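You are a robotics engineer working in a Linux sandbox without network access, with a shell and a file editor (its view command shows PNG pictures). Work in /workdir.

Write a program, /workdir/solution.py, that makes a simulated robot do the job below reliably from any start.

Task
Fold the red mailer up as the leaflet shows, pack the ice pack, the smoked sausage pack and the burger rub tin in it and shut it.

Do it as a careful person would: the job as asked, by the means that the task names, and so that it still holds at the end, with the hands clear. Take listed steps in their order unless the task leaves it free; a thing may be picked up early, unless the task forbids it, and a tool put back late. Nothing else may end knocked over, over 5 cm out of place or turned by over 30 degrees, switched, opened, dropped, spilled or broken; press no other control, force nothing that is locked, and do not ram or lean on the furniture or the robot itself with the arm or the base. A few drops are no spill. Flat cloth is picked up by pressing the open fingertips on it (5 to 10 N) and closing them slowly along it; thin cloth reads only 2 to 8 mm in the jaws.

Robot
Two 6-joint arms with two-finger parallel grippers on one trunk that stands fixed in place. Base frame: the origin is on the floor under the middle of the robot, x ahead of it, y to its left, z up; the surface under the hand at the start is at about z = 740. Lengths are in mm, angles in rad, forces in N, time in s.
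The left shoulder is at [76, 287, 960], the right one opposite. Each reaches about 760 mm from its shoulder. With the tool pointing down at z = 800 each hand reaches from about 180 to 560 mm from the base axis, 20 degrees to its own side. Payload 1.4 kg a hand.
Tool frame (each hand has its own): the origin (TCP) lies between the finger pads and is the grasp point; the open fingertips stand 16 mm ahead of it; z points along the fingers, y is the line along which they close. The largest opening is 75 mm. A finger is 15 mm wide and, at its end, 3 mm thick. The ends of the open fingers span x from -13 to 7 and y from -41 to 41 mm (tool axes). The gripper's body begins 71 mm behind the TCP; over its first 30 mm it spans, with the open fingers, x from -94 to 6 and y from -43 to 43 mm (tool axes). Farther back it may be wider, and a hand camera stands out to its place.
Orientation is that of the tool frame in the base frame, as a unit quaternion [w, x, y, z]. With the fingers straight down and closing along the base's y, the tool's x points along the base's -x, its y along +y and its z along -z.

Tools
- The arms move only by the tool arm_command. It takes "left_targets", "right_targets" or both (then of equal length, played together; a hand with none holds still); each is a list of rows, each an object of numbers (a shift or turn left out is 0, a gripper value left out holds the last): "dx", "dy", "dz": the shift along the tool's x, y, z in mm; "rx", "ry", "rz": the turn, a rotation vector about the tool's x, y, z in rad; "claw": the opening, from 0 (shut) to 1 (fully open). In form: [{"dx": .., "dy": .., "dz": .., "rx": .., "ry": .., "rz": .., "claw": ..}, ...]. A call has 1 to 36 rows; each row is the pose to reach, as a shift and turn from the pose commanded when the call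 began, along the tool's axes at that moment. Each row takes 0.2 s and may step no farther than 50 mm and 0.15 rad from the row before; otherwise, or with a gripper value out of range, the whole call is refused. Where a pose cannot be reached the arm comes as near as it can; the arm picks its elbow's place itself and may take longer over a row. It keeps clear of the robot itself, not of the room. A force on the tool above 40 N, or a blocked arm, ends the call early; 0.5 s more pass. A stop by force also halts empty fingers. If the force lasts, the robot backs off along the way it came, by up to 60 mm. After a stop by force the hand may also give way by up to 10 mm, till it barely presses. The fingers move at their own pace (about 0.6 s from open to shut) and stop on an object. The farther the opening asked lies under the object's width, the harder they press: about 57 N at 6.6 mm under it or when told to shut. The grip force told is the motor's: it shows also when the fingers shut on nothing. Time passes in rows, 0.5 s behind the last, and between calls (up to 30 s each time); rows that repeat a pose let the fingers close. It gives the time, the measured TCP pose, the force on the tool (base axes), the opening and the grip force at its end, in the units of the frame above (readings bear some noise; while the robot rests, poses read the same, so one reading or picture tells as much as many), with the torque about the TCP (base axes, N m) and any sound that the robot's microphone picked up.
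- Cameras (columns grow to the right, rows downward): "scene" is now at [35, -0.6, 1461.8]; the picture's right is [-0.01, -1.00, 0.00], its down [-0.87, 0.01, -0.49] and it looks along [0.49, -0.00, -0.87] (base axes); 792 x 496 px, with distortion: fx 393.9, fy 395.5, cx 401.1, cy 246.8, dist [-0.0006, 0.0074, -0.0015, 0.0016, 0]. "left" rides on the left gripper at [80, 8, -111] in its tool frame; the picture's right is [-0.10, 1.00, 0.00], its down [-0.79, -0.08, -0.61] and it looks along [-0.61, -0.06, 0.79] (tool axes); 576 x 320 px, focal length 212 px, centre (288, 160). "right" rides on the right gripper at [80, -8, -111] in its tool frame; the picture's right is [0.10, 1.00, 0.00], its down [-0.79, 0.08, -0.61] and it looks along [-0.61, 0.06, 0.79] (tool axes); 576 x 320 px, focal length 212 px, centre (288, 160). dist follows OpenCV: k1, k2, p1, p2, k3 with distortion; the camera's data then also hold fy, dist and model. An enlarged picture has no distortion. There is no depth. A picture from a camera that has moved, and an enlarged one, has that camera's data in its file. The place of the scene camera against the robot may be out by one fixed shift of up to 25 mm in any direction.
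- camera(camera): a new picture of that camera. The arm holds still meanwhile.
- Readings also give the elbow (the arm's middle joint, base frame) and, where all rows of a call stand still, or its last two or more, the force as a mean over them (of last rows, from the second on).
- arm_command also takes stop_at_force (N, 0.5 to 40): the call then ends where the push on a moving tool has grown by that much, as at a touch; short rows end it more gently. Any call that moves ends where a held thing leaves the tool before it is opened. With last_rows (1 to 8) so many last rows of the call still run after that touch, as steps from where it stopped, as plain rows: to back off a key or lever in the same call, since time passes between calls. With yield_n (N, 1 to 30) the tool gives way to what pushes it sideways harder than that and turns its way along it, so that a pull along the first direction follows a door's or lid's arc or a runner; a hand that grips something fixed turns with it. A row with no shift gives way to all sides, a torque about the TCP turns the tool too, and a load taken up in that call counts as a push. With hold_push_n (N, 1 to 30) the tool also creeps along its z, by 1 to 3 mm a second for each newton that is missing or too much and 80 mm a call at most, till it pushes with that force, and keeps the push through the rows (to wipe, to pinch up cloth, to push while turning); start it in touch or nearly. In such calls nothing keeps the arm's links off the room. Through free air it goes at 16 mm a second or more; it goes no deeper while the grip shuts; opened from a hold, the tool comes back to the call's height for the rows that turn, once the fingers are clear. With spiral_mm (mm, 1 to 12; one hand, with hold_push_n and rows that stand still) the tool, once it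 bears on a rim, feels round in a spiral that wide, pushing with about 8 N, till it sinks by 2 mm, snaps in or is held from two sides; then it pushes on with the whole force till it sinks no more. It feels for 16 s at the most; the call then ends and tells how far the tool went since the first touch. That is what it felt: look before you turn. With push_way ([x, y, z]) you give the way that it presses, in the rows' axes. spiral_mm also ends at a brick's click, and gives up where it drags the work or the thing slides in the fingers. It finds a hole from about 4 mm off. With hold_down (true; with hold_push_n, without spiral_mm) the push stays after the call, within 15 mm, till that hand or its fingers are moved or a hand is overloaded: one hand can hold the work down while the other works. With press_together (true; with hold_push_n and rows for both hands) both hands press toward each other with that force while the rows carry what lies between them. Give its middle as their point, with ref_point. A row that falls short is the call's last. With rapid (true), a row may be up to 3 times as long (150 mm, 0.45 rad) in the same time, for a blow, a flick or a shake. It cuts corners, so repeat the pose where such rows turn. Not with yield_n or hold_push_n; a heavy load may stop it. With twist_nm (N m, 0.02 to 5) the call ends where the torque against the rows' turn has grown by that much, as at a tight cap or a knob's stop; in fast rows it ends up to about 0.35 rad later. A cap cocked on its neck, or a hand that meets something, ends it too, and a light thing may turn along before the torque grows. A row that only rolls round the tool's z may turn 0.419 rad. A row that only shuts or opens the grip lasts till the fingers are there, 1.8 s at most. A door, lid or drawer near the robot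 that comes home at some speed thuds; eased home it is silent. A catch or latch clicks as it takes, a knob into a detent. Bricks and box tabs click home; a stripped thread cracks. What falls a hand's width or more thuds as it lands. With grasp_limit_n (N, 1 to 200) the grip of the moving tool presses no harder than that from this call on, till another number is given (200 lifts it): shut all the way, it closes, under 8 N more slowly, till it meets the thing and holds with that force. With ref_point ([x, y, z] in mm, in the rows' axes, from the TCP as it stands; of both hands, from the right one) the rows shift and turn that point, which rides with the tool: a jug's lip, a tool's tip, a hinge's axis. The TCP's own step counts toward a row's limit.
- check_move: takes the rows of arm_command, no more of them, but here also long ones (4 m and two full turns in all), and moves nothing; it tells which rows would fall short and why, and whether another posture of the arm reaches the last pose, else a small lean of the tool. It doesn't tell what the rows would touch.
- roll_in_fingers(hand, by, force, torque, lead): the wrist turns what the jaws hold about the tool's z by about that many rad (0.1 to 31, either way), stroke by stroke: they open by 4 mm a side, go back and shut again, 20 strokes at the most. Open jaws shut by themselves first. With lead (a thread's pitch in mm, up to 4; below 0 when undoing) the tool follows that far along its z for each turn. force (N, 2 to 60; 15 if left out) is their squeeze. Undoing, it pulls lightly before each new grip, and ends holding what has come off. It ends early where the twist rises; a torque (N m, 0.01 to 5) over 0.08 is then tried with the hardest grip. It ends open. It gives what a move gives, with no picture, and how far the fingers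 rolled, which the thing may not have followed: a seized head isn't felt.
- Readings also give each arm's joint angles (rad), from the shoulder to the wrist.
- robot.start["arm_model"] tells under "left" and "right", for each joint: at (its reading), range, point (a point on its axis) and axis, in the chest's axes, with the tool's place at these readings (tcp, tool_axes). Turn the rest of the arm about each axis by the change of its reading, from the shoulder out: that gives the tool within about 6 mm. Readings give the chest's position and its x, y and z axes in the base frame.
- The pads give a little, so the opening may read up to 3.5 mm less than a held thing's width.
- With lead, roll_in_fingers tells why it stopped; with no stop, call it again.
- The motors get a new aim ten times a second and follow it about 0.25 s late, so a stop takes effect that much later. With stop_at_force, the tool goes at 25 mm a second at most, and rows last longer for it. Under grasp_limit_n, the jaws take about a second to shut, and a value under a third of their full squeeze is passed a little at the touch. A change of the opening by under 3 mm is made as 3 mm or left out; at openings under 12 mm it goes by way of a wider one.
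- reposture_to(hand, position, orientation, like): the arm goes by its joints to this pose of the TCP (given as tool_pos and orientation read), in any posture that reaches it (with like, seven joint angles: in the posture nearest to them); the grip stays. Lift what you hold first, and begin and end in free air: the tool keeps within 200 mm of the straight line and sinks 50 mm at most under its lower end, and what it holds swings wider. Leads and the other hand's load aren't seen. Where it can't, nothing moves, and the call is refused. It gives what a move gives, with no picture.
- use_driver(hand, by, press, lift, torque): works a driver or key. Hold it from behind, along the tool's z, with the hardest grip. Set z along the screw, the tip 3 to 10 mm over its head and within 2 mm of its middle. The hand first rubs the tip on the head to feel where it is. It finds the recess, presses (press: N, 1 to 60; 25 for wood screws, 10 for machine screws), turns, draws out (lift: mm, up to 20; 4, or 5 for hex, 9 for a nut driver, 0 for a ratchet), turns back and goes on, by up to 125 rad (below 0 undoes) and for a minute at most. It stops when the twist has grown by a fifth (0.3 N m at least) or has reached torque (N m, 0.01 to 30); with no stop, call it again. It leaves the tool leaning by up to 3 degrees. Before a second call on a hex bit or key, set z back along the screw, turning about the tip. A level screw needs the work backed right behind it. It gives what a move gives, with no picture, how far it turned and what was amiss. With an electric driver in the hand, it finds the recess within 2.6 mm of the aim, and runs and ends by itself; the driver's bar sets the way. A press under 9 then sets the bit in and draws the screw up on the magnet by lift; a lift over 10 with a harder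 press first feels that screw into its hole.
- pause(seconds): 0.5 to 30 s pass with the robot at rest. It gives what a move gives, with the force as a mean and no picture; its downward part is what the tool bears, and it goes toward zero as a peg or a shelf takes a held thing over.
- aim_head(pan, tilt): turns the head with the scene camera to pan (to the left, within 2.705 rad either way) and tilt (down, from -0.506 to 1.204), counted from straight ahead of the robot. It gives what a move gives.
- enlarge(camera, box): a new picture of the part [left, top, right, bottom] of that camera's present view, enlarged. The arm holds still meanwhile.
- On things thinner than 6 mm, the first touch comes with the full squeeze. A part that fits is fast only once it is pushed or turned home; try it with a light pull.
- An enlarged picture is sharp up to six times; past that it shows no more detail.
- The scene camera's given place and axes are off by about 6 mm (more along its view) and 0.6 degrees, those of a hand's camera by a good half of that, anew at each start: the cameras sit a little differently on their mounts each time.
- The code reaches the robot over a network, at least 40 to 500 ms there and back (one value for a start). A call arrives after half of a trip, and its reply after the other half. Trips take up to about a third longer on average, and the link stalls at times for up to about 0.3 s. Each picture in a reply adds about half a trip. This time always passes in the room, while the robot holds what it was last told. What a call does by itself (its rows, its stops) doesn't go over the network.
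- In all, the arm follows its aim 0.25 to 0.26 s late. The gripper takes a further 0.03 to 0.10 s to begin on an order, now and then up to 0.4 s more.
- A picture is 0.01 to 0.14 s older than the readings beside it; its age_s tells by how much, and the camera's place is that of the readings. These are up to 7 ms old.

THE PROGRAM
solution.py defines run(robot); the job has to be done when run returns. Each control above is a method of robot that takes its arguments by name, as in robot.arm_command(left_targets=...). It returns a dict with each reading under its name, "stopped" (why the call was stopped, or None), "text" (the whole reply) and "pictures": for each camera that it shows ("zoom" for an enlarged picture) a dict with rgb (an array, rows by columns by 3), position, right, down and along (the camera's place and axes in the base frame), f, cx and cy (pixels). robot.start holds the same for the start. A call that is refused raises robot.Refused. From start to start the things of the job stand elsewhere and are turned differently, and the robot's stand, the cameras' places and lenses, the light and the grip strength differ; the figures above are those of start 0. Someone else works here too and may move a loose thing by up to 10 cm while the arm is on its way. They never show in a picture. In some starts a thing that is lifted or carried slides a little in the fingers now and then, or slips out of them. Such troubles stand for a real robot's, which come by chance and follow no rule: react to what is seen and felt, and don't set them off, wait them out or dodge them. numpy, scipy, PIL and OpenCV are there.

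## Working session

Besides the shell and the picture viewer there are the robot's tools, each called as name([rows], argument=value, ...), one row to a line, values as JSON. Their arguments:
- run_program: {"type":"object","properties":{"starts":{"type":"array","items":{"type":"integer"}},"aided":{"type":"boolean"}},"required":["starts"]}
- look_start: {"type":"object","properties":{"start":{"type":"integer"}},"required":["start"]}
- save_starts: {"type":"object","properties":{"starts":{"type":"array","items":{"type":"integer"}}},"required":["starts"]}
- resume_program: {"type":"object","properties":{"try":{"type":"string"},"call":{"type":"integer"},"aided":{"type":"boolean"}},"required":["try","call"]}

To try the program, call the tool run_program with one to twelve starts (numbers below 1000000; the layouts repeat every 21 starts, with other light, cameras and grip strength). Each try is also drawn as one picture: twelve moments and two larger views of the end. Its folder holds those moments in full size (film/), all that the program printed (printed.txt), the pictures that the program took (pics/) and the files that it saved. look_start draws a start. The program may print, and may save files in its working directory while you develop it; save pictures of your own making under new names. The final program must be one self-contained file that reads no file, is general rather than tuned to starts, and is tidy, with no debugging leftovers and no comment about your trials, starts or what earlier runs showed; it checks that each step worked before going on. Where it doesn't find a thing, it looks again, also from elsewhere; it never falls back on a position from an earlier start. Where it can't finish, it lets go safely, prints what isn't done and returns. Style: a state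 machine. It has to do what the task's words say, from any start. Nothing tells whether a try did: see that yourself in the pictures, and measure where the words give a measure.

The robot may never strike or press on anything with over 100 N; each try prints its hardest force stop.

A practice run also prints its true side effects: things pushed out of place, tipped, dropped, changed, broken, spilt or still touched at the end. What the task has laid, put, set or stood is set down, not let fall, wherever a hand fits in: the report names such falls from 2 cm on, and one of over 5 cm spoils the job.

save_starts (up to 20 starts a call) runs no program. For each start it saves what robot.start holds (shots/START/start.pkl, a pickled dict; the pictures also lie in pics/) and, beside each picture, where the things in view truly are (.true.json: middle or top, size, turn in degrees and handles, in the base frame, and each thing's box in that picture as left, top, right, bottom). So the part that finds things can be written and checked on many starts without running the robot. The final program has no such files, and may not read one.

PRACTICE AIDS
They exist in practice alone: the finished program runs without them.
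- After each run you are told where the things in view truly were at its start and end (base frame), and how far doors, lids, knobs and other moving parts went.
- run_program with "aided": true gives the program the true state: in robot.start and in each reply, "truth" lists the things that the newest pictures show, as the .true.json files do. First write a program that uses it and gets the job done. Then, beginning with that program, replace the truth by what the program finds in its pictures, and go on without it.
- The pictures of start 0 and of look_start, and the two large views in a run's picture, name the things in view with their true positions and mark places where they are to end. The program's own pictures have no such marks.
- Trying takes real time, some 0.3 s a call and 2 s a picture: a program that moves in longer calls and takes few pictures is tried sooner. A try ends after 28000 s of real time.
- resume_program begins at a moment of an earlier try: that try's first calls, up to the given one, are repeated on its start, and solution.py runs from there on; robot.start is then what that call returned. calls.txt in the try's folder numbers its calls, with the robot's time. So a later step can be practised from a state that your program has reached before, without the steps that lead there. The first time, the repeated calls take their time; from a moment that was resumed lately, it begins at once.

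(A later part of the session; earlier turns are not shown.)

```bash
cd /workdir; mkdir -p src; cat > src/a_math.py <<'E'
import cv2
import numpy as np
from scipy.ndimage import gaussian_filter, map_coordinates
from scipy.spatial.transform import Rotation

TABLE = 740.0                 # height of the work top
HANDS = ("left", "right")
SIDE = {"left": 1, "right": -1}
DOWN = np.diag([-1.0, 1.0, -1.0])


# ---------------------------------------------------------------- rotations

def vec(*a):
    return np.array(a, float)


def unit(v):
    v = np.asarray(v, float)
    return v / np.linalg.norm(v)


def expm(w):
    return cv2.Rodrigues(np.asarray(w, float))[0]


def logm(R):
    return Rotation.from_matrix(R).as_rotvec()


def rx(deg):
    return expm([np.radians(deg), 0, 0])


def ry(deg):
    return expm([0, np.radians(deg), 0])


def rz(deg):
    return expm([0, 0, np.radians(deg)])


def sind(deg):
    return np.sin(np.radians(deg))


def cosd(deg):
    return np.cos(np.radians(deg))


def wrap(deg, period=360.0):
    return (deg + period / 2) % period - period / 2


def quat_matrix(q):
    return Rotation.from_quat([q[1], q[2], q[3], q[0]]).as_matrix()


class Pose:
    """A rigid frame: place p and axes R."""

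    def __init__(self, p, R):
        self.p, self.R = np.asarray(p, float), np.asarray(R, float)

    def __mul__(self, other):
        return Pose(self.p + self.R @ other.p, self.R @ other.R)

    def __call__(self, points):
        return np.asarray(points, float) @ self.R.T + self.p

    def inv(self):
        return Pose(-self.R.T @ self.p, self.R.T)

    def shifted(self, *d):
        return Pose(self.p + np.ravel(d), self.R)

    def moved(self, x):
        """Shifted by x[:3] and turned by x[3:] about its own origin, in the outer axes."""
        return Pose(self.p + x[:3], expm(x[3:]) @ self.R)

    def minus(self, other):
        return np.r_[self.p - other.p, logm(self.R @ other.R.T)]

    def yaw(self):
        return np.degrees(np.arctan2(self.R[1, 0], self.R[0, 0]))
E
cat > src/b_arm.py <<'E'


# ---------------------------------------------------------------- arm model

JOINTS = [0, 1, 3, 4, 5, 6]
MID_POSTURE = vec(0.5, 0.9, 1.3, 0.7, 1.57, 0.0)


class Arm:
    """Kinematics of one arm, and a model of how far it lies from its readings."""

    # spread of the error terms: joint offsets, joint gains, sag, camera mount, base shift
    SPREAD = np.r_[np.radians([2, 4, 4, 4, 3, 3]), np.radians([2, 1.5, 1.5, 1, 1, 1]),
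                   np.radians([0.3, 0.4, 0.6, 0.6]), [3, 3, 3], np.radians([0.4] * 3), [18, 18, 3]]
    PLAY = np.radians([0.15, 0.12, 0.15, 0.25, 0.3, 0.3])

    def __init__(self, name, start):
        model, chest = start["arm_model"][name], np.array(start["chest position"])
        self.name = name
        self.q0 = np.array(model["at"])[JOINTS]
        self.limits = np.array(model["range"])[JOINTS]
        self.points = np.array(model["point"])[JOINTS] + chest
        self.axes = np.array([unit(a) for a in np.array(model["axis"])[JOINTS]])
        self.tool0 = Pose(np.array(model["tcp"]) + chest,
                          Rotation.from_matrix(np.array(model["tool_axes"]).T).as_matrix())
        self.base = self.points[0]
        self.terms = np.zeros(len(self.SPREAD))
        self.sightings = []
        self.tip_sightings = []

    def chain(self, q):
        R, t, axes, points = np.eye(3), np.zeros(3), [], []
        for axis, point, turn in zip(self.axes, self.points, q - self.q0):
            axes.append(R @ axis)
            points.append(R @ point + t)
            r = expm(axis * turn)
            t, R = t + R @ (point - r @ point), R @ r
        return Pose(t, R) * self.tool0, np.array(axes), np.array(points)

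    def fk(self, q):
        return self.chain(q)[0]

    def jacobian(self, q, at=None):
        tool, axes, points = self.chain(q)
        at = tool.p if at is None else at
        return tool, np.vstack([np.cross(axes, at - points).T, axes.T])

    def ik(self, goal, q=MID_POSTURE, limited=True):
        """Joint angles for a pose, and how far (mm) they miss it."""
        q, weight = np.array(q, float), vec(1, 1, 1, 200, 200, 200)
        for _ in range(60):
            tool, J = self.jacobian(q)
            miss = np.r_[goal.p - tool.p, cv2.Rodrigues(goal.R @ tool.R.T)[0].ravel()] * weight
            if np.linalg.norm(miss) < 0.05:
                break
            J = J * weight[:, None]
            step = np.linalg.solve(J.T @ J + 25 * np.eye(6), J.T @ miss)
            q += step * min(1.0, 0.4 / np.abs(step).max())
            if limited:
                q = np.clip(q, self.limits[:, 0], self.limits[:, 1])
        return q, np.linalg.norm(miss)

    def features(self, q):
        """The joints' errors are features(q) @ terms[:16]."""
        tool, axes, points = self.chain(q)
        masses = [(1.0, (points[1] + points[2]) / 2, 2), (1.0, (points[2] + points[3]) / 2, 3),
                  (0.4, points[4], 4), (0.4, points[5], 5), (0.6, tool([-35, 0, -85]), 6)]
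        load = [sum(0.0098 * m * (axes[j][1] * (c - points[j])[0] - axes[j][0] * (c - points[j])[1])
                    for m, c, last in masses if j < last) for j in range(6)]
        return np.hstack([np.eye(6), np.diag(q - MID_POSTURE), np.diag(load)[:, 1:5]])

    def true_pose(self, q, read):
        """Where the tool really is, given the joint angles and the pose that it reads."""
        real = self.fk(q + self.features(q) @ self.terms[:16])
        return (real * self.fk(q).inv() * read).shifted(self.terms[22:25])

    def aim(self, goal, q):
        """The pose to command, with its joint angles, so that the tool really gets to goal."""
        real, _ = self.ik(goal.shifted(-self.terms[22:25]), q, limited=False)
        q = real.copy()
        for _ in range(2):
            q = real - self.features(q) @ self.terms[:16]
        return self.fk(q), q

    def true_mount(self, mount):
        return mount.moved(self.terms[16:22])

    def calibrate(self):
        """Fit the error terms to the camera poses and the fingertips that were seen."""
        for round_ in range(5):
            A, b = np.diag(self.SPREAD ** -2.0), -self.terms / self.SPREAD ** 2
            for q, read, mount, seen, spread in self.sightings:
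                tool, F = self.true_pose(q, read), self.features(q)
                camera = tool * self.true_mount(mount)
                J = self.jacobian(q + F @ self.terms[:16], camera.p - self.terms[22:25])[1]
                H = np.hstack([J @ F, np.kron(np.eye(2), tool.R), np.eye(6)[:, :3]])
                W = np.linalg.inv(spread + (J * self.PLAY ** 2) @ J.T)
                miss = seen.minus(camera)
                if round_ > 1:
                    W = W / (1 + miss @ W @ miss / 15)
                A, b = A + H.T @ W @ H, b + H.T @ W @ miss
            for lens, mount, tips, pixels in self.tip_sightings:
                def project(x):
                    return lens.at(mount.moved(x)).project(tips).ravel()
                H = np.zeros((pixels.size, len(b)))
                H[:, 16:22] = slopes(project, self.terms[16:22], [0.1] * 3 + [1e-3] * 3)
                A, b = A + H.T @ H / 0.5, b + H.T @ (pixels.ravel() - project(self.terms[16:22])) / 0.5
            self.terms = self.terms + np.linalg.solve(A, b)


def slopes(f, x, steps):
    base = f(x)
    return np.stack([(f(x + h * e) - base) / h for h, e in zip(steps, np.eye(len(x)))], 1)
E
cat > src/c_view.py <<'E'


# ---------------------------------------------------------------- pictures

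class View:
    """An undistorted picture with the pose of its camera."""

    def __init__(self, rgb, f, centre, pose):
        self.rgb, self.f, self.centre, self.pose = rgb, np.asarray(f, float), np.asarray(centre, float), pose

    @classmethod
    def of(cls, picture):
        rgb, f = picture["rgb"], (picture["f"], picture.get("fy", picture["f"]))
        centre = (picture["cx"], picture["cy"])
        if picture.get("dist") is not None:
            K = np.array([[f[0], 0, centre[0] - 0.5], [0, f[1], centre[1] - 0.5], [0, 0, 1]])
            rgb = cv2.undistort(rgb, K, np.asarray(picture["dist"], float))
        axes = np.array([picture["right"], picture["down"], picture["along"]]).T
        return cls(rgb, f, centre, Pose(picture["position"], Rotation.from_matrix(axes).as_matrix()))

    def at(self, pose):
        return View(self.rgb, self.f, self.centre, pose)

    def depth(self, points):
        return (points - self.pose.p) @ self.pose.R[:, 2]

    def project(self, points):
        local = (points - self.pose.p) @ self.pose.R
        return local[..., :2] / np.maximum(local[..., 2:], 1.0) * self.f + self.centre - 0.5

    def on_plane(self, pixels, z):
        flat = (np.asarray(pixels, float) + 0.5 - self.centre) / self.f
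        rays = np.concatenate([flat, np.ones_like(flat[..., :1])], -1) @ self.pose.R.T
        return self.pose.p + rays * (z - self.pose.p[2]) / rays[..., 2:]

    def top_view(self, xs, ys, z):
        """The picture as it lies on a level plane: rows along x, columns along y."""
        X, Y = np.meshgrid(xs, ys, indexing="ij")
        points = np.stack([X, Y, np.full(X.shape, z)], -1)
        pixels = self.project(points).astype("f4")
        pixels[self.depth(points) < 10] = -10
        return cv2.remap(self.rgb, pixels[..., 0], pixels[..., 1], cv2.INTER_LINEAR)


def redness(rgb):
    rgb = rgb.astype("f4")
    return (rgb[..., 0] - rgb[..., 1]) / (rgb[..., 0] + rgb[..., 1] + 20)


def sample(image, pixels):
    return map_coordinates(image, [pixels[..., 1], pixels[..., 0]], order=1, cval=np.nan)


# ---------------------------------------------------------------- the flat blank
# Mailer frame: origin in the middle of the floor, on the table; x to the lid, y to the left.

CARD = 2.8
HALF_OUTLINE = [
    (325.7, 0), (325.7, 70), (324, 78.4), (319.3, 85.6), (312.1, 90.4), (303.7, 92.1), (264.5, 92.1),
    (264.5, 97.5), (256.6, 97.5), (236.8, 155.8), (192, 155.8), (174, 145.5), (159.5, 134.3), (146, 120),
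    (139.5, 107.5), (137.8, 97.5), (134.9, 97.5), (134.9, 105), (132.7, 105), (130, 142), (116.7, 167.2),
    (74.5, 167.2), (70, 163), (70, 107), (67.9, 107), (67.9, 176.9), (63.5, 176.9), (60.4, 248.8),
    (-60.4, 248.8), (-63.5, 176.9), (-67.9, 176.9), (-67.9, 107), (-70, 107), (-70, 163), (-74.5, 167.2),
    (-116.7, 167.2), (-130, 142), (-132.7, 105), (-134.1, 105), (-134.1, 11), (-127, 8), (-123.5, 0)]
OUTLINE = np.array(HALF_OUTLINE + [(x, -y) for x, y in HALF_OUTLINE[-2:0:-1]], float)


def outline_samples():
    """Points along the blank's free edges, and the way out of the card at each."""
    points, normals = [], []
    for a, b in zip(OUTLINE, np.roll(OUTLINE, -1, 0)):
        length = np.linalg.norm(b - a)
        if length < 7:
            continue
        along = (b - a) / length
        for t in np.linspace(2.5, length - 2.5, int(length / 5)):
            x, y = a + along * t
            in_slit = (64 < abs(x) < 72 and 100 < abs(y) < 168) or (130 < x < 141 and abs(y) < 115)
            on_tab = abs(y) > 248 and 20 < abs(x) < 51
            if not (in_slit or on_tab):
                points.append((x, y, CARD))
                normals.append((along[1], -along[0], 0))
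    return np.array(points), np.array(normals)


EDGE_POINTS, EDGE_NORMALS = outline_samples()


def fit_blank(view, blank, reaches=(24, 16, 10, 5, 3, 3)):
    """Move the camera until the flat blank's outline lies on the picture's.

    Gives the camera's pose, its covariance and the number of edge points that agree."""
    points, normals = blank(EDGE_POINTS), EDGE_NORMALS @ blank.R.T
    smooth = gaussian_filter(view.rgb.astype("f4"), (0.6, 0.6, 0))
    red, light = smooth[..., 0] - smooth[..., 1], smooth.max(2)
    level = max(np.percentile(red, 97), 20.0)
    pose, rows = view.pose, np.arange(len(points))
    for reach in reaches:
        now = view.at(pose)
        pixels = now.project(points)
        along = now.project(points + 0.5 * np.cross([0, 0, 1], normals)) - pixels
        across = along[:, ::-1] * [1, -1] / (np.linalg.norm(along, axis=1)[:, None] + 1e-9)
        across *= np.sign(((now.project(points + 0.5 * normals) - pixels) * across).sum(1))[:, None]
        steps = np.arange(-reach - 3, reach + 3.01, 0.5)
        line = pixels[:, None] + across[:, None] * steps[None, :, None]
        r, bright = sample(red, line), sample(light, line)
        drop = np.nan_to_num(r[:, :-2] - r[:, 2:])
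        k = 5 + drop[:, 5:-6].argmax(1)
        good = ((now.depth(points) > 20) & (drop[rows, k] > 0.1 * level) & (r[rows, k - 4] > 0.4 * level)
                & (r[rows, k + 7] < 0.2 * level) & (bright[rows, k + 7] > 0.42 * bright[rows, k - 4]))
        if good.sum() < 20:
            return view.pose, None, 0
        a, b, c = drop[rows, k - 1], drop[rows, k], drop[rows, k + 1]
        peak = np.clip(0.25 * (a - c) / np.minimum(a - 2 * b + c, -1e-6), -0.5, 0.5)
        found = (pixels + across * (steps[k + 1] + peak)[:, None])[good]
        for _ in range(3):
            def misses(x):
                return ((view.at(pose.moved(x)).project(points[good]) - found) * across[good]).sum(1)
            miss, J = misses(np.zeros(6)), slopes(misses, np.zeros(6), [0.1] * 3 + [1e-3] * 3)
            weight = 1 / (1 + (miss / max(0.5, reach / 4)) ** 2)
            A = J.T @ (J * weight[:, None]) + np.diag([1e-2] * 3 + [1e2] * 3)
            pose = pose.moved(-np.linalg.solve(A, J.T @ (weight * miss)))
    return pose, np.linalg.inv(A), int((np.abs(miss) < 0.7).sum())


def search_blank(view):
    """The flat blank's rough pose, found anywhere on the table, and how well it matches (0 to 1)."""
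    cell = 5.0
    xs, ys = np.arange(-150, 1000, cell), np.arange(-750, 750, cell)
    top = view.top_view(xs, ys, TABLE + CARD)
    red = redness(top)
    known = top.max(2) > 0.3 * np.median(top.max(2)[red > 0.25]) if (red > 0.25).any() else red > 1
    score = np.where(red > 0.25, 1.0, np.where(known & (red < 0), -1.0, 0.0)).astype("f4")
    best = (-np.inf, None)
    for yaw in range(-180, 180, 3):
        corners = (OUTLINE @ rz(yaw)[:2, :2].T / cell + 72)[:, ::-1]
        mask = cv2.fillPoly(np.zeros((145, 145), "u1"), [np.round(corners * 8).astype("i4")], 1, shift=3)
        rim = cv2.dilate(mask, np.ones((7, 7), "u1")) - mask
        match = cv2.matchTemplate(score, mask.astype("f4") - rim, cv2.TM_CCORR) / (mask.sum() + rim.sum())
        i, j = np.unravel_index(match.argmax(), match.shape)
        if match[i, j] > best[0]:
            best = (match[i, j], Pose([xs[i + 72], ys[j + 72], TABLE], rz(yaw)))
    return best[1], best[0]


FINGERTIPS = np.array([[6, -39.7, 16], [6, 39.7, 16]])


def find_fingertips(views, mount):
    """Pixels of the two open fingertips, from pictures of one hand's camera with the blank behind them."""
    light = np.mean([v.rgb.max(2) for v in views], 0)
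    pixels = []
    for u, v in np.round(views[0].at(mount).project(FINGERTIPS)).astype(int):
        patch = light[v - 16:v + 22, u - 18:u + 19]
        dark, back = np.percentile(patch, 4), np.median(patch[:6])
        finger = np.clip((back - patch) / max(back - dark, 1.0), 0, 1)
        finger[finger < 0.35] = 0
        width = finger.sum(1)
        narrow = np.flatnonzero(width < 1.5)
        if back - dark < 25 or not len(narrow) or narrow[-1] > len(width) - 8:
            return None
        row = narrow[-1] + 1
        top = row - (width[row] - 1.5) / (width[row] - width[row - 1])
        column = (finger[row:row + 3] * np.arange(37)).sum() / finger[row:row + 3].sum()
        pixels.append((u - 18 + column, v - 16 + top))
    return np.array(pixels)
E
cat > src/d_body.py <<'E'


# ---------------------------------------------------------------- moving and looking

class Body:
    """The robot, moved by the tools' true poses."""

    def __init__(self, robot):
        self.robot = robot
        self.reading = robot.start
        self.arm = {h: Arm(h, robot.start) for h in HANDS}
        self.command = {h: self.read(h) for h in HANDS}
        self.posture = {h: self.joints(h) for h in HANDS}
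        self.goal = {h: self.pose(h) for h in HANDS}
        self.claw = {h: robot.start[h + "_grip_width"] / 75 for h in HANDS}
        self.head_turn, self.head_shift = np.eye(3), np.zeros(3)

    def read(self, hand):
        return Pose(self.reading[hand + "_tool_pos"], quat_matrix(self.reading[hand + "_orientation"]))

    def joints(self, hand):
        return np.array(self.reading[hand + "_joint angles"])[JOINTS]

    def pose(self, hand):
        return self.arm[hand].true_pose(self.joints(hand), self.read(hand))

    def width(self, hand):
        return self.reading[hand + "_grip_width"]

    def recalibrate(self, hand):
        arm = self.arm[hand]
        arm.calibrate()
        self.goal[hand] = arm.true_pose(self.posture[hand], self.command[hand])

    def move(self, step=30.0, rest=0, **paths):
        """Lead the hands through their poses, together, by at most step mm a row.

        A path's entry is a pose, or a pose and the opening (0 to 1) to have there."""
        options = {k: paths.pop(k) for k in list(paths) if k not in HANDS}
        paths = {h: p if isinstance(p, list) else [p] for h, p in paths.items()}
        rows = {h: [] for h in paths}
        for leg in range(max(map(len, paths.values()))):
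            ends = {h: p[min(leg, len(p) - 1)] for h, p in paths.items()}
            ends = {h: e if isinstance(e, tuple) else (e, self.claw[h]) for h, e in ends.items()}
            ways = {h: ends[h][0].minus(self.goal[h]) for h in paths}
            count = max(max(np.linalg.norm(w[:3]) / step, np.linalg.norm(w[3:]) / min(0.125, step / 100))
                        for w in ways.values())
            count = max(1, int(np.ceil(count)))
            for h in paths:
                for i in range(1, count + 1):
                    aim, self.posture[h] = self.arm[h].aim(self.goal[h].moved(ways[h] * i / count), self.posture[h])
                    rows[h].append((aim, self.claw[h] + (ends[h][1] - self.claw[h]) * i / count))
                self.goal[h], self.claw[h] = ends[h]
        rows = {h: r + r[-1:] * rest for h, r in rows.items()}
        total = len(next(iter(rows.values())))
        for first in range(0, total, 36):
            if not self.send({h: r[first:first + 36] for h, r in rows.items()}, options):
                return False
        return True

    def send(self, rows, options):
        targets = {}
        for h, poses in rows.items():
            targets[h + "_targets"] = []
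            for pose, claw in poses:
                local = self.command[h].inv() * pose
                row = dict(zip(("dx", "dy", "dz", "rx", "ry", "rz"), map(float, np.r_[local.p, logm(local.R)])))
                targets[h + "_targets"].append(dict(row, claw=float(np.clip(claw, 0, 1))))
            self.command[h] = poses[-1][0]
        self.reading = self.robot.arm_command(**targets, **options)
        if self.reading["stopped"]:
            for h in rows:
                self.command[h], self.posture[h], self.goal[h] = self.read(h), self.joints(h), self.pose(h)
        return not self.reading["stopped"]

    def settle(self, **goals):
        """Take out what the joints' friction leaves between the free hands and their goals."""
        for _ in range(3):
            misses = {h: g.minus(self.pose(h)) for h, g in goals.items()}
            misses = {h: m for h, m in misses.items() if np.linalg.norm(m[:3]) > 1.5}
            if not misses:
                return
            self.move(**{h: self.goal[h].moved(np.clip(0.7 * m, -6, 6) * [1, 1, 1, 0, 0, 0]) for h, m in misses.items()})

    def scene(self, around=None):
        """A picture of the scene camera, enlarged on the given points if any."""
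        if around is None:
            picture = self.robot.camera(camera="scene")["pictures"]["scene"]
        else:
            pixels = self.whole.project(np.asarray(around, float))
            size = np.array(self.whole.rgb.shape[1::-1])
            low, high = np.clip(pixels.min(0) - 8, 0, size - 40), np.clip(pixels.max(0) + 8, 40, size)
            picture = self.robot.enlarge(camera="scene", box=[int(v) for v in np.r_[low, high]])["pictures"]["zoom"]
        view = View.of(picture)
        view.pose = Pose(view.pose.p + self.head_shift, view.pose.R @ self.head_turn)
        if around is None:
            self.whole = view
        return view

    def hand_view(self, hand):
        """A picture of a hand's camera, at the camera's true pose."""
        view = View.of(self.robot.camera(camera=hand)["pictures"][hand])
        mount = self.read(hand).inv() * view.pose
        view = view.at(self.pose(hand) * self.arm[hand].true_mount(mount))
        view.mount = mount
        return view
E
cat > dev/harness.py <<'E'

import json, pickle, time, traceback
np.set_printoptions(precision=1, suppress=True, linewidth=220)
LOG = open('log.txt', 'w')
def say(*a):
    print(*a, file=LOG, flush=True)
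class Spy:
    """wraps the robot: remembers the newest truth"""
    def __init__(s, robot):
        s._r = robot; s.start = robot.start; s.Refused = robot.Refused; s.T = {}; s.n = 0; s.clock = 0; s.note(robot.start)
    def note(s, r):
        s.new = {t['name'].replace('red mailer ', ''): t for t in r.get('truth') or []}; s.T.update(s.new); s.clock = r.get('clock', s.clock)
    def __getattr__(s, name):
        f = getattr(s._r, name)
        def g(**k):
            s.n += 1; r = f(**k); s.note(r)
            if r.get('stopped'): say('  STOP', s.n, r['stopped'])
            extra = [l for l in r['text'].split('\n') if 'sound' in l or 'heard' in l or 'short' in l or 'reach' in l]
            if extra: say('  TEXT', s.n, extra)
            return r
        return g
    def angles(s):
        ab = lambda n: ''.join(w[0] for w in n.split()[:-1]).upper() + n.split()[-1]
        m = s.new.get('red mailer')
        return ' '.join('%s=%d' % (ab(n), t['now']) for n, t in sorted(s.new.items()) if 'now' in t and abs(t['now']) >= 1) + (' box %s %d tilt %s' % (m['centre'], m['yaw'] + 90, m.get('tilt')) if m else '')
def save(name, view):
    cv2.imwrite(name + '.jpg', view.rgb[..., ::-1], [cv2.IMWRITE_JPEG_QUALITY, 92])
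E
cat > dev/e3.py <<'E'
def park(h): return Pose([230,SIDE[h]*470,1000],rz(-SIDE[h]*20)@DOWN)
def tool(p,R,at=(0,0,16)): return Pose(np.asarray(p,float)-R@np.asarray(at,float),R)
def survey(b,n=8,seed=0):
    b.move(45,left=park('left'),right=park('right'))
    b.robot.aim_head(pan=0.,tilt=1.08)
    v=b.scene(); box,sc=search_blank(v)
    v=b.scene(box(EDGE_POINTS)); cam,cov,cnt=fit_blank(v,box); say('blank',box.p,box.yaw(),sc,cnt,cam.p-v.pose.p)
    turn=logm(cam.R@v.pose.R.T)[2]; fix=Pose(v.pose.p*[1,1,0],rz(-np.degrees(turn)))*Pose(-cam.p*[1,1,0],np.eye(3))
    box,cam=fix*box,fix*cam
    b.head_shift=cam.p-v.pose.p; b.head_turn=v.pose.R.T@cam.R; b.whole.pose=cam
    rng=np.random.default_rng(seed)
    for h in HANDS:
        s=SIDE[h]; arm=b.arm[h]; views=[]
        for k in range(n):
            while 1:
                p=box([rng.uniform(-90,120),s*rng.uniform(-40,190),rng.uniform(60,130)])
                R=ry(rng.uniform(-35,20))@rx(rng.uniform(-35,35))@rz(-s*rng.uniform(-30,130))@DOWN
                q,e=arm.ik(Pose(p,R))
                if e<1 and (q>arm.limits[:,0]+.2).all() and (q<arm.limits[:,1]-.2).all() and q[2]>.5 and arm.chain(q)[2][:,1].max()<420+(s<0)*500: break
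            b.move(45,rest=1,**{h:Pose(p,R)}); v=b.hand_view(h); cam,cov,cnt=fit_blank(v,box)
            say(h,cnt,cam.minus(v.pose)*[1,1,1,57,57,57])
            views.append(v)
            if cnt>50:
                arm.sightings.append((b.joints(h),b.read(h),v.mount,cam,cov)); b.recalibrate(h)
        tips=find_fingertips(views,v.mount); say('tips',tips-v.at(v.mount).project(FINGERTIPS),'model',v.at(arm.true_mount(v.mount)).project(FINGERTIPS)-v.at(v.mount).project(FINGERTIPS))
        arm.tip_sightings.append((View(None,v.f,v.centre,None),v.mount,FINGERTIPS,tips)); b.recalibrate(h)
        say(h,np.degrees(arm.terms[:16]),arm.terms[16:19],np.degrees(arm.terms[19:22]),arm.terms[22:])
        b.move(45,**{h:[Pose(b.goal[h].p*[1,1,0]+[0,0,930],b.goal[h].R),park(h)]})
    return box
E
cat > dev/e4.py <<'E'
def run(robot):
    robot=Spy(robot); b=Body(robot); box=survey(b,26)
    say(robot.start['truth'][0],box.p,box.yaw())
    pickle.dump(dict(start={k:v for k,v in robot.start.items() if k!='pictures'},box=(box.p,box.R),S={h:[(q,(r.p,r.R),(m.p,m.R),(c.p,c.R),cov) for q,r,m,c,cov in b.arm[h].sightings] for h in HANDS},tips={h:b.arm[h].tip_sightings[0][3] for h in HANDS}),open('cal.pkl','wb'))
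E
cat src/[a-d]_*.py dev/harness.py dev/e3.py dev/e4.py > solution.py
```

```text
(no output)
```

run_program(starts=[0,5,12], aided=true)

```text
start 0: the program ran to its end; ended at 189 s after 110 calls; force stops 0; side effects: none; picture: runs/009_start0/film.png
truly, at the start (base frame, mm): red mailer middle [389.0, 79.0, 741.0], turned -76.0 degrees; ice pack middle [465.0, -324.0, 749.0], turned -169.0 degrees; red mailer inside top [393.0, 80.0, 743.0], turned -76.0 degrees; smoked sausage pack middle [499.0, 406.0, 749.0], turned -25.0 degrees; burger rub tin middle [360.0, -222.0, 749.0], turned 131.0 degrees; red mailer right front ear middle [325.0, -76.0, 741.0], turned to -0.0 degrees (shut 90.0, open 0.0); red mailer front wall middle [292.0, 55.0, 741.0], turned to 0.0 degrees (shut 90.0, open 0.0); red mailer left front ear middle [261.0, 186.0, 741.0], turned to -0.0 degrees (shut 90.0, open 0.0); red mailer right outer wall middle [424.0, -59.0, 741.0], turned to 0.0 degrees (shut 90.0, open 0.0); red mailer left outer wall middle [355.0, 217.0, 741.0], turned to 0.0 degrees (shut 90.0, open 0.0); red mailer right wall top middle [433.0, -95.0, 741.0], turned to 0.0 degrees (shut 90.0, open 0.0); red mailer right inner wall middle [441.0, -131.0, 741.0], turned to 0.0 degrees (shut 90.0, open 0.0); red mailer left wall top middle [346.0, 254.0, 741.0], turned to 0.0 degrees (shut 90.0, open 0.0); red mailer left inner wall middle [337.0, 289.0, 741.0], turned to 0.0 degrees (shut 90.0, open 0.0); red mailer back wall middle [487.0, 103.0, 741.0], turned to -0.0 degrees (shut 90.0, open 0.0); red mailer left back ear middle [453.0, 234.0, 741.0], turned to 0.0 degrees (shut 90.0, open 0.0)
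truly, at the end (base frame, mm): red mailer middle [389.0, 79.0, 741.0], turned -76.0 degrees; ice pack middle [465.0, -324.0, 749.0], turned -169.0 degrees; red mailer inside top [393.0, 80.0, 743.0], turned -76.0 degrees; smoked sausage pack middle [499.0, 406.0, 749.0], turned -25.0 degrees; burger rub tin middle [360.0, -222.0, 749.0], turned 131.0 degrees; red mailer left inner wall middle [337.0, 289.0, 741.0], turned to 0.0 degrees (shut 90.0, open 0.0); red mailer left wall top middle [346.0, 254.0, 741.0], turned to 0.0 degrees (shut 90.0, open 0.0); red mailer left outer wall middle [355.0, 217.0, 741.0], turned to 0.0 degrees (shut 90.0, open 0.0); red mailer left front ear middle [261.0, 186.0, 741.0], turned to -0.0 degrees (shut 90.0, open 0.0); red mailer left back ear middle [453.0, 234.0, 741.0], turned to 0.0 degrees (shut 90.0, open 0.0)
truly, parts that move: red mailer right front ear turns from 90 (shut) to 0 (open) degrees: -0 at the start, -0 to -0 on the way, -0 at the end; red mailer front wall turns from 90 (shut) to 0 (open) degrees: 0 at the start, 0 to 0 on the way, 0 at the end; red mailer left front ear turns from 90 (shut) to 0 (open) degrees: -0 at the start, -0 to -0 on the way, -0 at the end; red mailer right outer wall turns from 90 (shut) to 0 (open) degrees: 0 at the start, 0 to 0 on the way, 0 at the end; red mailer left outer wall turns from 90 (shut) to 0 (open) degrees: 0 at the start, 0 to 0 on the way, 0 at the end; red mailer right wall top turns from 90 (shut) to 0 (open) degrees: 0 at the start, 0 to 0 on the way, 0 at the end; red mailer right inner wall turns from 90 (shut) to 0 (open) degrees: 0 at the start, 0 to 0 on the way, 0 at the end; red mailer left wall top turns from 90 (shut) to 0 (open) degrees: 0 at the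 start, 0 to 0 on the way, 0 at the end

start 5: the program ran to its end; ended at 193 s after 110 calls; force stops 0; side effects: none; picture: runs/009_start5/film.png
truly, at the start (base frame, mm): red mailer middle [392.0, 21.0, 741.0], turned -81.0 degrees; ice pack middle [523.0, -243.0, 749.0], turned 84.0 degrees; red mailer inside top [396.0, 22.0, 743.0], turned -81.0 degrees; smoked sausage pack middle [309.0, 390.0, 749.0], turned 0.0 degrees; burger rub tin middle [394.0, -354.0, 749.0], turned -58.0 degrees; red mailer right front ear middle [317.0, -128.0, 741.0], turned to -0.0 degrees (shut 90.0, open 0.0); red mailer right wall top middle [422.0, -156.0, 741.0], turned to 0.0 degrees (shut 90.0, open 0.0); red mailer right inner wall middle [428.0, -192.0, 741.0], turned to 0.0 degrees (shut 90.0, open 0.0); red mailer right outer wall middle [416.0, -119.0, 741.0], turned to 0.0 degrees (shut 90.0, open 0.0); red mailer left front ear middle [272.0, 138.0, 741.0], turned to -0.0 degrees (shut 90.0, open 0.0); red mailer left outer wall middle [369.0, 162.0, 741.0], turned to 0.0 degrees (shut 90.0, open 0.0); red mailer left wall top middle [363.0, 199.0, 741.0], turned to 0.0 degrees (shut 90.0, open 0.0); red mailer right back ear middle [513.0, -96.0, 741.0], turned to 0.0 degrees (shut 90.0, open 0.0); red mailer front wall middle [293.0, 5.0, 741.0], turned to 0.0 degrees (shut 90.0, open 0.0); red mailer left inner wall middle [357.0, 235.0, 741.0], turned to 0.0 degrees (shut 90.0, open 0.0); red mailer left back ear middle [468.0, 171.0, 741.0], turned to 0.0 degrees (shut 90.0, open 0.0)
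truly, at the end (base frame, mm): red mailer middle [392.0, 21.0, 741.0], turned -81.0 degrees; ice pack middle [523.0, -243.0, 749.0], turned 84.0 degrees; red mailer inside top [396.0, 22.0, 743.0], turned -81.0 degrees; smoked sausage pack middle [309.0, 390.0, 749.0], turned 0.0 degrees; burger rub tin middle [394.0, -354.0, 749.0], turned -58.0 degrees; red mailer left inner wall middle [357.0, 235.0, 741.0], turned to 0.0 degrees (shut 90.0, open 0.0); red mailer left wall top middle [363.0, 199.0, 741.0], turned to 0.0 degrees (shut 90.0, open 0.0); red mailer right inner wall middle [428.0, -192.0, 741.0], turned to 0.0 degrees (shut 90.0, open 0.0); red mailer right front ear middle [317.0, -128.0, 741.0], turned to -0.0 degrees (shut 90.0, open 0.0); red mailer left front ear middle [272.0, 138.0, 741.0], turned to -0.0 degrees (shut 90.0, open 0.0); red mailer left outer wall middle [369.0, 162.0, 741.0], turned to 0.0 degrees (shut 90.0, open 0.0); red mailer right wall top middle [422.0, -156.0, 741.0], turned to 0.0 degrees (shut 90.0, open 0.0)
truly, parts that move: red mailer right front ear turns from 90 (shut) to 0 (open) degrees: -0 at the start, -0 to -0 on the way, -0 at the end; red mailer right wall top turns from 90 (shut) to 0 (open) degrees: 0 at the start, 0 to 0 on the way, 0 at the end; red mailer right inner wall turns from 90 (shut) to 0 (open) degrees: 0 at the start, 0 to 0 on the way, 0 at the end; red mailer right outer wall turns from 90 (shut) to 0 (open) degrees: 0 at the start, 0 to 0 on the way, 0 at the end; red mailer left front ear turns from 90 (shut) to 0 (open) degrees: -0 at the start, -0 to -0 on the way, -0 at the end; red mailer left outer wall turns from 90 (shut) to 0 (open) degrees: 0 at the start, 0 to 0 on the way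, 0 at the end; red mailer left wall top turns from 90 (shut) to 0 (open) degrees: 0 at the start, 0 to 0 on the way, 0 at the end; red mailer right back ear turns from 90 (shut) to 0 (open) degrees: 0 at the start, 0 to 0 on the way, 0 at the end

start 12: the program ran to its end; ended at 155 s after 110 calls; force stops 0; side effects: none; picture: runs/009_start12/film.png
truly, at the start (base frame, mm): red mailer middle [326.0, 10.0, 741.0], turned -94.0 degrees; ice pack middle [519.0, -287.0, 749.0], turned 68.0 degrees; red mailer inside top [330.0, 10.0, 743.0], turned -94.0 degrees; smoked sausage pack middle [313.0, 383.0, 749.0], turned 164.0 degrees; burger rub tin middle [344.0, -421.0, 749.0], turned 120.0 degrees; red mailer right inner wall middle [311.0, -206.0, 741.0], turned to 0.0 degrees (shut 90.0, open 0.0); red mailer right wall top middle [314.0, -169.0, 741.0], turned to 0.0 degrees (shut 90.0, open 0.0); red mailer left outer wall middle [336.0, 152.0, 741.0], turned to 0.0 degrees (shut 90.0, open 0.0); red mailer right outer wall middle [317.0, -132.0, 741.0], turned to 0.0 degrees (shut 90.0, open 0.0); red mailer left wall top middle [338.0, 190.0, 741.0], turned to 0.0 degrees (shut 90.0, open 0.0); red mailer right back ear middle [416.0, -131.0, 741.0], turned to 0.0 degrees (shut 90.0, open 0.0); red mailer left front ear middle [236.0, 152.0, 741.0], turned to -0.0 degrees (shut 90.0, open 0.0); red mailer left back ear middle [434.0, 138.0, 741.0], turned to 0.0 degrees (shut 90.0, open 0.0); red mailer left inner wall middle [341.0, 226.0, 741.0], turned to 0.0 degrees (shut 90.0, open 0.0); red mailer front wall middle [226.0, 17.0, 741.0], turned to 0.0 degrees (shut 90.0, open 0.0); red mailer back wall middle [427.0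, 3.0, 741.0], turned to -0.0 degrees (shut 90.0, open 0.0)
truly, at the end (base frame, mm): red mailer middle [326.0, 10.0, 741.0], turned -94.0 degrees; ice pack middle [519.0, -287.0, 749.0], turned 68.0 degrees; red mailer inside top [330.0, 10.0, 743.0], turned -94.0 degrees; smoked sausage pack middle [313.0, 383.0, 749.0], turned 164.0 degrees; burger rub tin middle [344.0, -421.0, 749.0], turned 120.0 degrees; red mailer right inner wall middle [311.0, -206.0, 741.0], turned to 0.0 degrees (shut 90.0, open 0.0); red mailer left inner wall middle [341.0, 226.0, 741.0], turned to 0.0 degrees (shut 90.0, open 0.0); red mailer right wall top middle [314.0, -169.0, 741.0], turned to 0.0 degrees (shut 90.0, open 0.0); red mailer left wall top middle [338.0, 190.0, 741.0], turned to 0.0 degrees (shut 90.0, open 0.0); red mailer left front ear middle [236.0, 152.0, 741.0], turned to -0.0 degrees (shut 90.0, open 0.0); red mailer right front ear middle [218.0, -118.0, 741.0], turned to -0.0 degrees (shut 90.0, open 0.0); red mailer right outer wall middle [317.0, -132.0, 741.0], turned to 0.0 degrees (shut 90.0, open 0.0); red mailer left outer wall middle [336.0, 152.0, 741.0], turned to 0.0 degrees (shut 90.0, open 0.0)
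truly, parts that move: red mailer right inner wall turns from 90 (shut) to 0 (open) degrees: 0 at the start, 0 to 0 on the way, 0 at the end; red mailer right wall top turns from 90 (shut) to 0 (open) degrees: 0 at the start, 0 to 0 on the way, 0 at the end; red mailer left outer wall turns from 90 (shut) to 0 (open) degrees: 0 at the start, 0 to 0 on the way, 0 at the end; red mailer right outer wall turns from 90 (shut) to 0 (open) degrees: 0 at the start, 0 to 0 on the way, 0 at the end; red mailer left wall top turns from 90 (shut) to 0 (open) degrees: 0 at the start, 0 to 0 on the way, 0 at the end; red mailer right back ear turns from 90 (shut) to 0 (open) degrees: 0 at the start, 0 to 0 on the way, 0 at the end; red mailer left front ear turns from 90 (shut) to 0 (open) degrees: -0 at the start, -0 to -0 on the way, -0 at the end; red mailer left back ear turns from 90 (shut) to 0 (open) degrees: 0 at the start, 0 to 0 on the way, 0 at the end
```

```bash
cd /workdir; ls runs | tail -3; head -16 runs/009*/log.txt; grep -h -A1 -E 'tips|STOP|TEXT|^\{' runs/009*/log.txt runs/01[01]*/log.txt | cut -c1-230
```

```text
009_start0
009_start12
009_start5
==> runs/009_start0/log.txt <==
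blank [380.  95. 740.] 14.999999999999998 0.9008211444701052 308 [ 3.8 -0.3 -5.8]
left 78 [-18.   18.6  -5.5  -3.1  -0.4   3.3]
left 113 [-4.1 -1.6 -2.9  0.1 -0.3  0.1]
left 115 [ 1.5  0.3  1.1 -0.1  0.1  0.2]
left 91 [ 1.3  2.6 -0.2  0.  -0.5  0.3]
left 180 [-1.3 -0.2  0.3 -0.1 -0.1 -0.1]
left 112 [ 0.1  0.9 -0.1 -0.1 -0.3  0.3]
left 135 [ 0.7  3.3  1.  -0.2 -0.2  0.4]
left 95 [-0.1  1.3 -0.1 -0.   0.1  0. ]
left 113 [ 0.8  1.1 -0.1  0.1  0.1  0. ]
left 189 [ 0.3 -0.5  0.7  0.  -0.  -0.1]
left 137 [-0.6 -1.4  0.1  0.  -0.1 -0.1]
left 116 [ 0.9  0.7  0.2 -0.   0.2  0. ]
left 138 [ 1.2 -0.3  0.3  0.  -0.2  0.1]
left 60 [-0.1  0.4  0.8  0.6 -0.1  0.4]
left 172 [ 1.2 -0.   0.4  0.  -0.   0. ]

==> runs/009_start12/log.txt <==
blank [335.  -5. 740.] -3.0000000000000004 0.9127741935483871 283 [-2.6 -5.9 -6.6]
left 71 [ 21.4 -13.1  -1.4   1.7   1.5  -0.8]
left 132 [-0.1  2.4  1.3  0.3  0.3 -0.4]
left 79 [-3.2 -0.3  1.2 -0.4 -0.6 -0.2]
left 149 [-1.7 -0.6  0.5 -0.3  0.3  0.2]
left 133 [ 2.4  2.1  0.7  0.4 -0.1  0.1]
left 118 [ 1.4 -0.4 -0.8 -0.5 -0.1  0.1]
left 113 [-1.1  2.8 -0.7  0.1  0.  -0.2]
left 106 [ 0.8  0.1 -0.   0.3  0.  -0.2]
left 208 [-0.1 -2.2  0.1 -0.2 -0.2 -0.2]
left 151 [-2.2 -2.3  0.7 -0.1 -0.2 -0.1]
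left 152 [-0.3 -0.6  0.2  0.1  0.2  0. ]
left 171 [ 0.1  0.2  1.  -0.1 -0.1  0.2]
left 216 [ 0.5 -0.5  0.5 -0.4 -0.2  0.3]
left 177 [-0.8 -0.3  1.  -0.1 -0.1  0. ]
left 120 [-1.9 -0.4 -1.3  0.3  0.1 -0.2]

==> runs/009_start5/log.txt <==
blank [375.   5. 740.] 9.0 0.9001027221366205 307 [-14.3   5.6   4.4]
left 69 [ -5.7 -31.    1.1   1.9  -2.2  -2.6]
left 114 [-1.1 -4.4  0.4  0.2 -0.5 -0.7]
left 103 [ 1.6  1.   1.9 -0.4 -0.8  0.2]
left 180 [-4.4  0.  -2.7 -0.2  0.1 -0. ]
left 118 [-0.7 -0.3  0.6  0.1 -0.2  0.4]
left 116 [ 1.9  3.6  1.1 -0.4 -0.1  0.2]
left 83 [-0.8  0.1 -0.8  0.2  0.1  0. ]
left 121 [ 0.6  0.4  0.2  0.1 -0.1  0.2]
left 169 [-0.2 -1.8  0.   0.1  0.  -0.1]
left 148 [-1.7 -1.6  0.2 -0.1  0.  -0.1]
left 134 [ 0.6 -0.5  0.7 -0.   0.3 -0.1]
left 147 [ 0.7 -0.1  0.3 -0.1 -0.1  0. ]
left 174 [ 0.7  0.1 -0.1 -0.3  0.  -0. ]
left 125 [-0.9 -0.4  0.1 -0.1  0.1  0.1]
left 173 [ 0.5  0.3 -0.5 -0.  -0.  -0.2]
tips [[-0.8 -2.6]
 [-1.8 -2.1]] model [[-0.1 -3.3]
--
tips [[-7.1  6. ]
 [-6.6  5.5]] model [[-7.6  5.4]
--
{'name': 'red mailer', 'centre': [389.0, 79.0, 741.0], 'size': [216.0, 133.0, 3.0], 'yaw': -76.0, 'tilt': 0, 'foot_top_z': [740.0, 743.0]} [378.2  88.1 740. ] 13.795719538583546
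--
tips [[-4.1 -0.8]
 [-5.8 -0.4]] model [[-2.8 -2.1]
--
tips [[ 1.1 -2.9]
 [-3.1 -3.1]] model [[ 1.  -2.3]
--
{'name': 'red mailer', 'centre': [326.0, 10.0, 741.0], 'size': [216.0, 133.0, 3.0], 'yaw': -94.0, 'tilt': 0, 'foot_top_z': [740.0, 743.0]} [337.6  -3.9 740. ] -3.895256433667388
--
tips [[-0.6 -2.2]
 [ 2.9 -2.4]] model [[-0.5 -3.4]
--
tips [[ 4.7 -6.1]
 [ 1.6 -6. ]] model [[ 4.4 -4.1]
--
{'name': 'red mailer', 'centre': [392.0, 21.0, 741.0], 'size': [216.0, 133.0, 3.0], 'yaw': -81.0, 'tilt': 0, 'foot_top_z': [740.0, 743.0]} [389.2   5.8 740. ] 10.034487921898606grep: runs/01[01]*/log.txt: No such file or directory
```

```bash
cd /workdir
cat > dev/mk12.py <<'E'
import sys,pickle
src=''.join(open(f).read() for f in ['src/a_math.py','src/b_arm.py','src/c_view.py']); exec(src)
D=pickle.load(open(f'runs/009_start{sys.argv[1]}/cal.pkl','rb')); out={}
for h in HANDS:
    a=Arm(h,D['start']); a.sightings=[(q,Pose(*r),Pose(*m),Pose(*c),cov) for q,r,m,c,cov in D['S'][h]]
    a.tip_sightings=[(View(None,(212.3,212.3),(288,160),None),a.sightings[-1][2],FINGERTIPS,D['tips'][h])]; a.calibrate(); out[h]=a.terms.tolist()
    print('#',h,np.round(np.degrees(a.terms[:16]),1).tolist(),np.round(a.terms[16:19],1),np.round(a.terms[22:],1))
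print('TERMS=',out)
print('''
def quick(b):
    b.move(45,left=park('left'),right=park('right'))
    b.robot.aim_head(pan=0.,tilt=1.08)
    v=b.scene(); box,sc=search_blank(v)
    v=b.scene(box(EDGE_POINTS)); cam,cov,cnt=fit_blank(v,box)
    turn=logm(cam.R@v.pose.R.T)[2]; fix=Pose(v.pose.p*[1,1,0],rz(-np.degrees(turn)))*Pose(-cam.p*[1,1,0],np.eye(3))
    box,cam=fix*box,fix*cam
    b.head_shift=cam.p-v.pose.p; b.head_turn=v.pose.R.T@cam.R; b.whole.pose=cam
    for h in HANDS:
        b.arm[h].terms=np.array(TERMS[h]); b.goal[h]=b.arm[h].true_pose(b.posture[h],b.command[h])
    return box
''')
E
python3 dev/mk12.py 12 > dev/q12.py; grep '^#' dev/q12.py; python3 dev/mk12.py 0 | grep '^#';  python3 dev/mk12.py 5 | grep '^#'
cat > dev/e5.py <<'E'
def run(robot):
    robot=Spy(robot); b=Body(robot); box=quick(b)
    def T(p,R,at=(0,0,16)): return box*tool(p,R,at)
    def rep(tag,h='left',at=(0,0,16),pic=None):
        v=b.scene(box([[-150,-260,0],[-150,260,0],[200,260,0],[200,-260,0]])) if pic is None else b.hand_view(pic)
        save('%03d_%s'%(robot.n,tag),v)
        say(robot.n,tag,'tip',box.inv()(b.pose(h)(at)),'goal',box.inv()(b.goal[h](at)),'F',b.reading[h+'_wrist_force'],'|',robot.angles())
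    Rh=rx(30)@rz(90)@DOWN
    b.move(40,right=[(T([25,-50,80],Rh,(6,0,16)),0),T([25,-50,12],Rh,(6,0,16))])
    for z in (6,0,-6,-12,-20):
        b.move(10,rest=2,right=T([25,-50,z],Rh,(6,0,16))); say('hold',z,box.inv()(b.pose('right')([6,0,16])),b.reading['right_wrist_force'])
    w=30; at=(0,-w/2,16); R=ry(-30)@rz(-90)@DOWN; v=60
    b.move(40,left=[(T([-150,v,80],R,at),w/75),T([-146,v,10],R,at)]); rep('above',at=at,pic='left')
    b.move(5,left=T([-146,v,-3],R,at)); rep('down',at=at,pic='left')
    b.move(4,left=T([-124,v,-2],R,at)); rep('push',at=at,pic='left')
    for a in (10,20,35,50,70,90):
        b.move(4,left=T([-66.5-57*cosd(a),v,57*sind(a)],R,at)); rep('a%d'%a,at=at,pic='left')
    b.move(10,left=T([-130,v,100],R,at)); rep('rel',at=at,pic='left'); rep('rel',at=at)
    robot.pause(seconds=10); rep('wait',at=at)
E
cat src/[a-d]_*.py dev/harness.py dev/e3.py dev/q12.py dev/e5.py > solution.py
cat > tools/mont.py <<'E'
import sys,cv2,numpy as np,glob
# mont.py cols width files...
c,w=int(sys.argv[1]),int(sys.argv[2]); F=sys.argv[3:]; I=[]
for f in F:
    im=cv2.imread(f); s=w/im.shape[1]; im=cv2.resize(im,None,fx=s,fy=s,interpolation=cv2.INTER_AREA if s<1 else cv2.INTER_CUBIC); cv2.putText(im,f.split('/')[-1][:-4],(4,14),0,.5,(0,255,255)); I.append(im)
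h=max(i.shape[0] for i in I); W=np.zeros((h*((len(I)+c-1)//c),w*c,3),'u1')
for j,im in enumerate(I): W[(j//c)*h:(j//c)*h+im.shape[0],(j%c)*w:(j%c)*w+im.shape[1]]=im[:,:w]
cv2.imwrite('/tmp/a.png',W)
E
```

```text
# left [-0.2, 0.7, -0.2, 0.7, -0.7, -2.1, -0.8, 1.0, 0.1, -0.2, -0.2, -0.0, -0.1, 0.1, 0.4, 0.0] [-0.7  3.1 -2. ] [ 14. -14.  -2.]
# right [0.1, -0.4, 0.5, 2.8, 1.5, 0.4, -0.4, -0.1, -0.3, -0.3, -0.3, 0.0, 0.0, 0.1, 0.2, 0.1] [ 0.8  0.8 -4.2] [ 25.6 -12.3  -0.8]
# left [0.0, -0.1, -0.2, 0.1, -1.1, 4.4, -0.5, 0.4, -0.0, -0.4, -0.4, -0.1, 0.0, 0.1, 0.2, 0.1] [-0.6  0.3 -1.9] [-9.6 14.  -1. ]
# right [-0.7, 0.4, 0.2, -0.4, -1.0, -0.9, -0.5, -0.0, -0.4, -0.5, -0.1, -0.0, 0.0, -0.0, 0.1, 0.1] [2.5 3.9 3.3] [-14.7  10.6   0.5]
# left [-0.3, 0.1, -0.2, -2.0, 2.5, -3.9, -0.5, 0.5, -0.1, -0.1, -0.2, -0.1, -0.0, 0.0, 0.4, 0.0] [-3.8 -1.6  2.8] [-13.2 -27.4  -0.4]
# right [0.3, -0.4, -0.2, 0.2, -0.3, 1.1, -0.5, -0.3, -0.2, -0.1, -0.3, 0.0, 0.1, 0.1, 0.3, 0.0] [-0.5 -2.  -4.9] [ -0.1 -18.7   0.3]
```

run_program(starts=[12], aided=true)

```text
start 12: the program ran to its end; ended at 41 s after 33 calls; force stops 0; side effects: order box is still touched; picture: runs/010_start12/film.png
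truly, at the start (base frame, mm): red mailer middle [326.0, 10.0, 741.0], turned -94.0 degrees; ice pack middle [519.0, -287.0, 749.0], turned 68.0 degrees; red mailer inside top [330.0, 10.0, 743.0], turned -94.0 degrees; smoked sausage pack middle [313.0, 383.0, 749.0], turned 164.0 degrees; burger rub tin middle [344.0, -421.0, 749.0], turned 120.0 degrees; red mailer right inner wall middle [311.0, -206.0, 741.0], turned to 0.0 degrees (shut 90.0, open 0.0); red mailer right wall top middle [314.0, -169.0, 741.0], turned to 0.0 degrees (shut 90.0, open 0.0); red mailer left outer wall middle [336.0, 152.0, 741.0], turned to 0.0 degrees (shut 90.0, open 0.0); red mailer right outer wall middle [317.0, -132.0, 741.0], turned to 0.0 degrees (shut 90.0, open 0.0); red mailer left wall top middle [338.0, 190.0, 741.0], turned to 0.0 degrees (shut 90.0, open 0.0); red mailer right back ear middle [416.0, -131.0, 741.0], turned to 0.0 degrees (shut 90.0, open 0.0); red mailer left front ear middle [236.0, 152.0, 741.0], turned to -0.0 degrees (shut 90.0, open 0.0); red mailer left back ear middle [434.0, 138.0, 741.0], turned to 0.0 degrees (shut 90.0, open 0.0); red mailer left inner wall middle [341.0, 226.0, 741.0], turned to 0.0 degrees (shut 90.0, open 0.0); red mailer front wall middle [226.0, 17.0, 741.0], turned to 0.0 degrees (shut 90.0, open 0.0); red mailer back wall middle [427.0, 3.0, 741.0], turned to -0.0 degrees (shut 90.0, open 0.0)
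truly, at the end (base frame, mm): red mailer middle [329.0, 14.0, 741.0], turned -94.0 degrees; ice pack middle [519.0, -287.0, 749.0], turned 68.0 degrees; red mailer inside top [333.0, 13.0, 743.0], turned -94.0 degrees; burger rub tin middle [344.0, -421.0, 749.0], turned 120.0 degrees; red mailer back wall middle [429.0, 7.0, 741.0], turned to 0.0 degrees (shut 90.0, open 0.0); red mailer right outer wall middle [319.0, -129.0, 742.0], turned to 0.0 degrees (shut 90.0, open 0.0); red mailer right back ear middle [419.0, -128.0, 742.0], turned to 0.0 degrees (shut 90.0, open 0.0); red mailer right wall top middle [316.0, -166.0, 742.0], turned to -0.0 degrees (shut 90.0, open 0.0); red mailer front wall middle [229.0, 20.0, 742.0], turned to 0.0 degrees (shut 90.0, open 0.0); red mailer right front ear middle [221.0, -114.0, 742.0], turned to 0.0 degrees (shut 90.0, open 0.0); red mailer right inner wall middle [314.0, -203.0, 742.0], turned to -0.0 degrees (shut 90.0, open 0.0); red mailer lid middle [528.0, 0.0, 741.0], turned to -0.0 degrees (shut 90.0, open 0.0); red mailer right lid wing middle [521.0, -122.0, 742.0], turned to 0.0 degrees (shut 90.0, open 0.0); red mailer left outer wall middle [338.0, 156.0, 741.0], turned to 0.0 degrees (shut 90.0, open 0.0); red mailer left back ear middle [437.0, 141.0, 742.0], turned to 0.0 degrees (shut 90.0, open 0.0); red mailer left front ear middle [239.0, 155.0, 742.0], turned to 0.0 degrees (shut 90.0, open 0.0)
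truly, parts that move: red mailer right inner wall turns from 90 (shut) to 0 (open) degrees: 0 at the start, 0 to 0 on the way, -0 at the end; red mailer right wall top turns from 90 (shut) to 0 (open) degrees: 0 at the start, 0 to 0 on the way, -0 at the end; red mailer left outer wall turns from 90 (shut) to 0 (open) degrees: 0 at the start, 0 to 0 on the way, 0 at the end; red mailer right outer wall turns from 90 (shut) to 0 (open) degrees: 0 at the start, 0 to 0 on the way, 0 at the end; red mailer left wall top turns from 90 (shut) to 0 (open) degrees: 0 at the start, 0 to 0 on the way, -0 at the end; red mailer right back ear turns from 90 (shut) to 0 (open) degrees: 0 at the start, 0 to 0 on the way, 0 at the end; red mailer left front ear turns from 90 (shut) to 0 (open) degrees: -0 at the start, -0 to -0 on the way, 0 at the end; red mailer left back ear turns from 90 (shut) to 0 (open) degrees: 0 at the start, 0 to 0 on the way, 0 at the end
```

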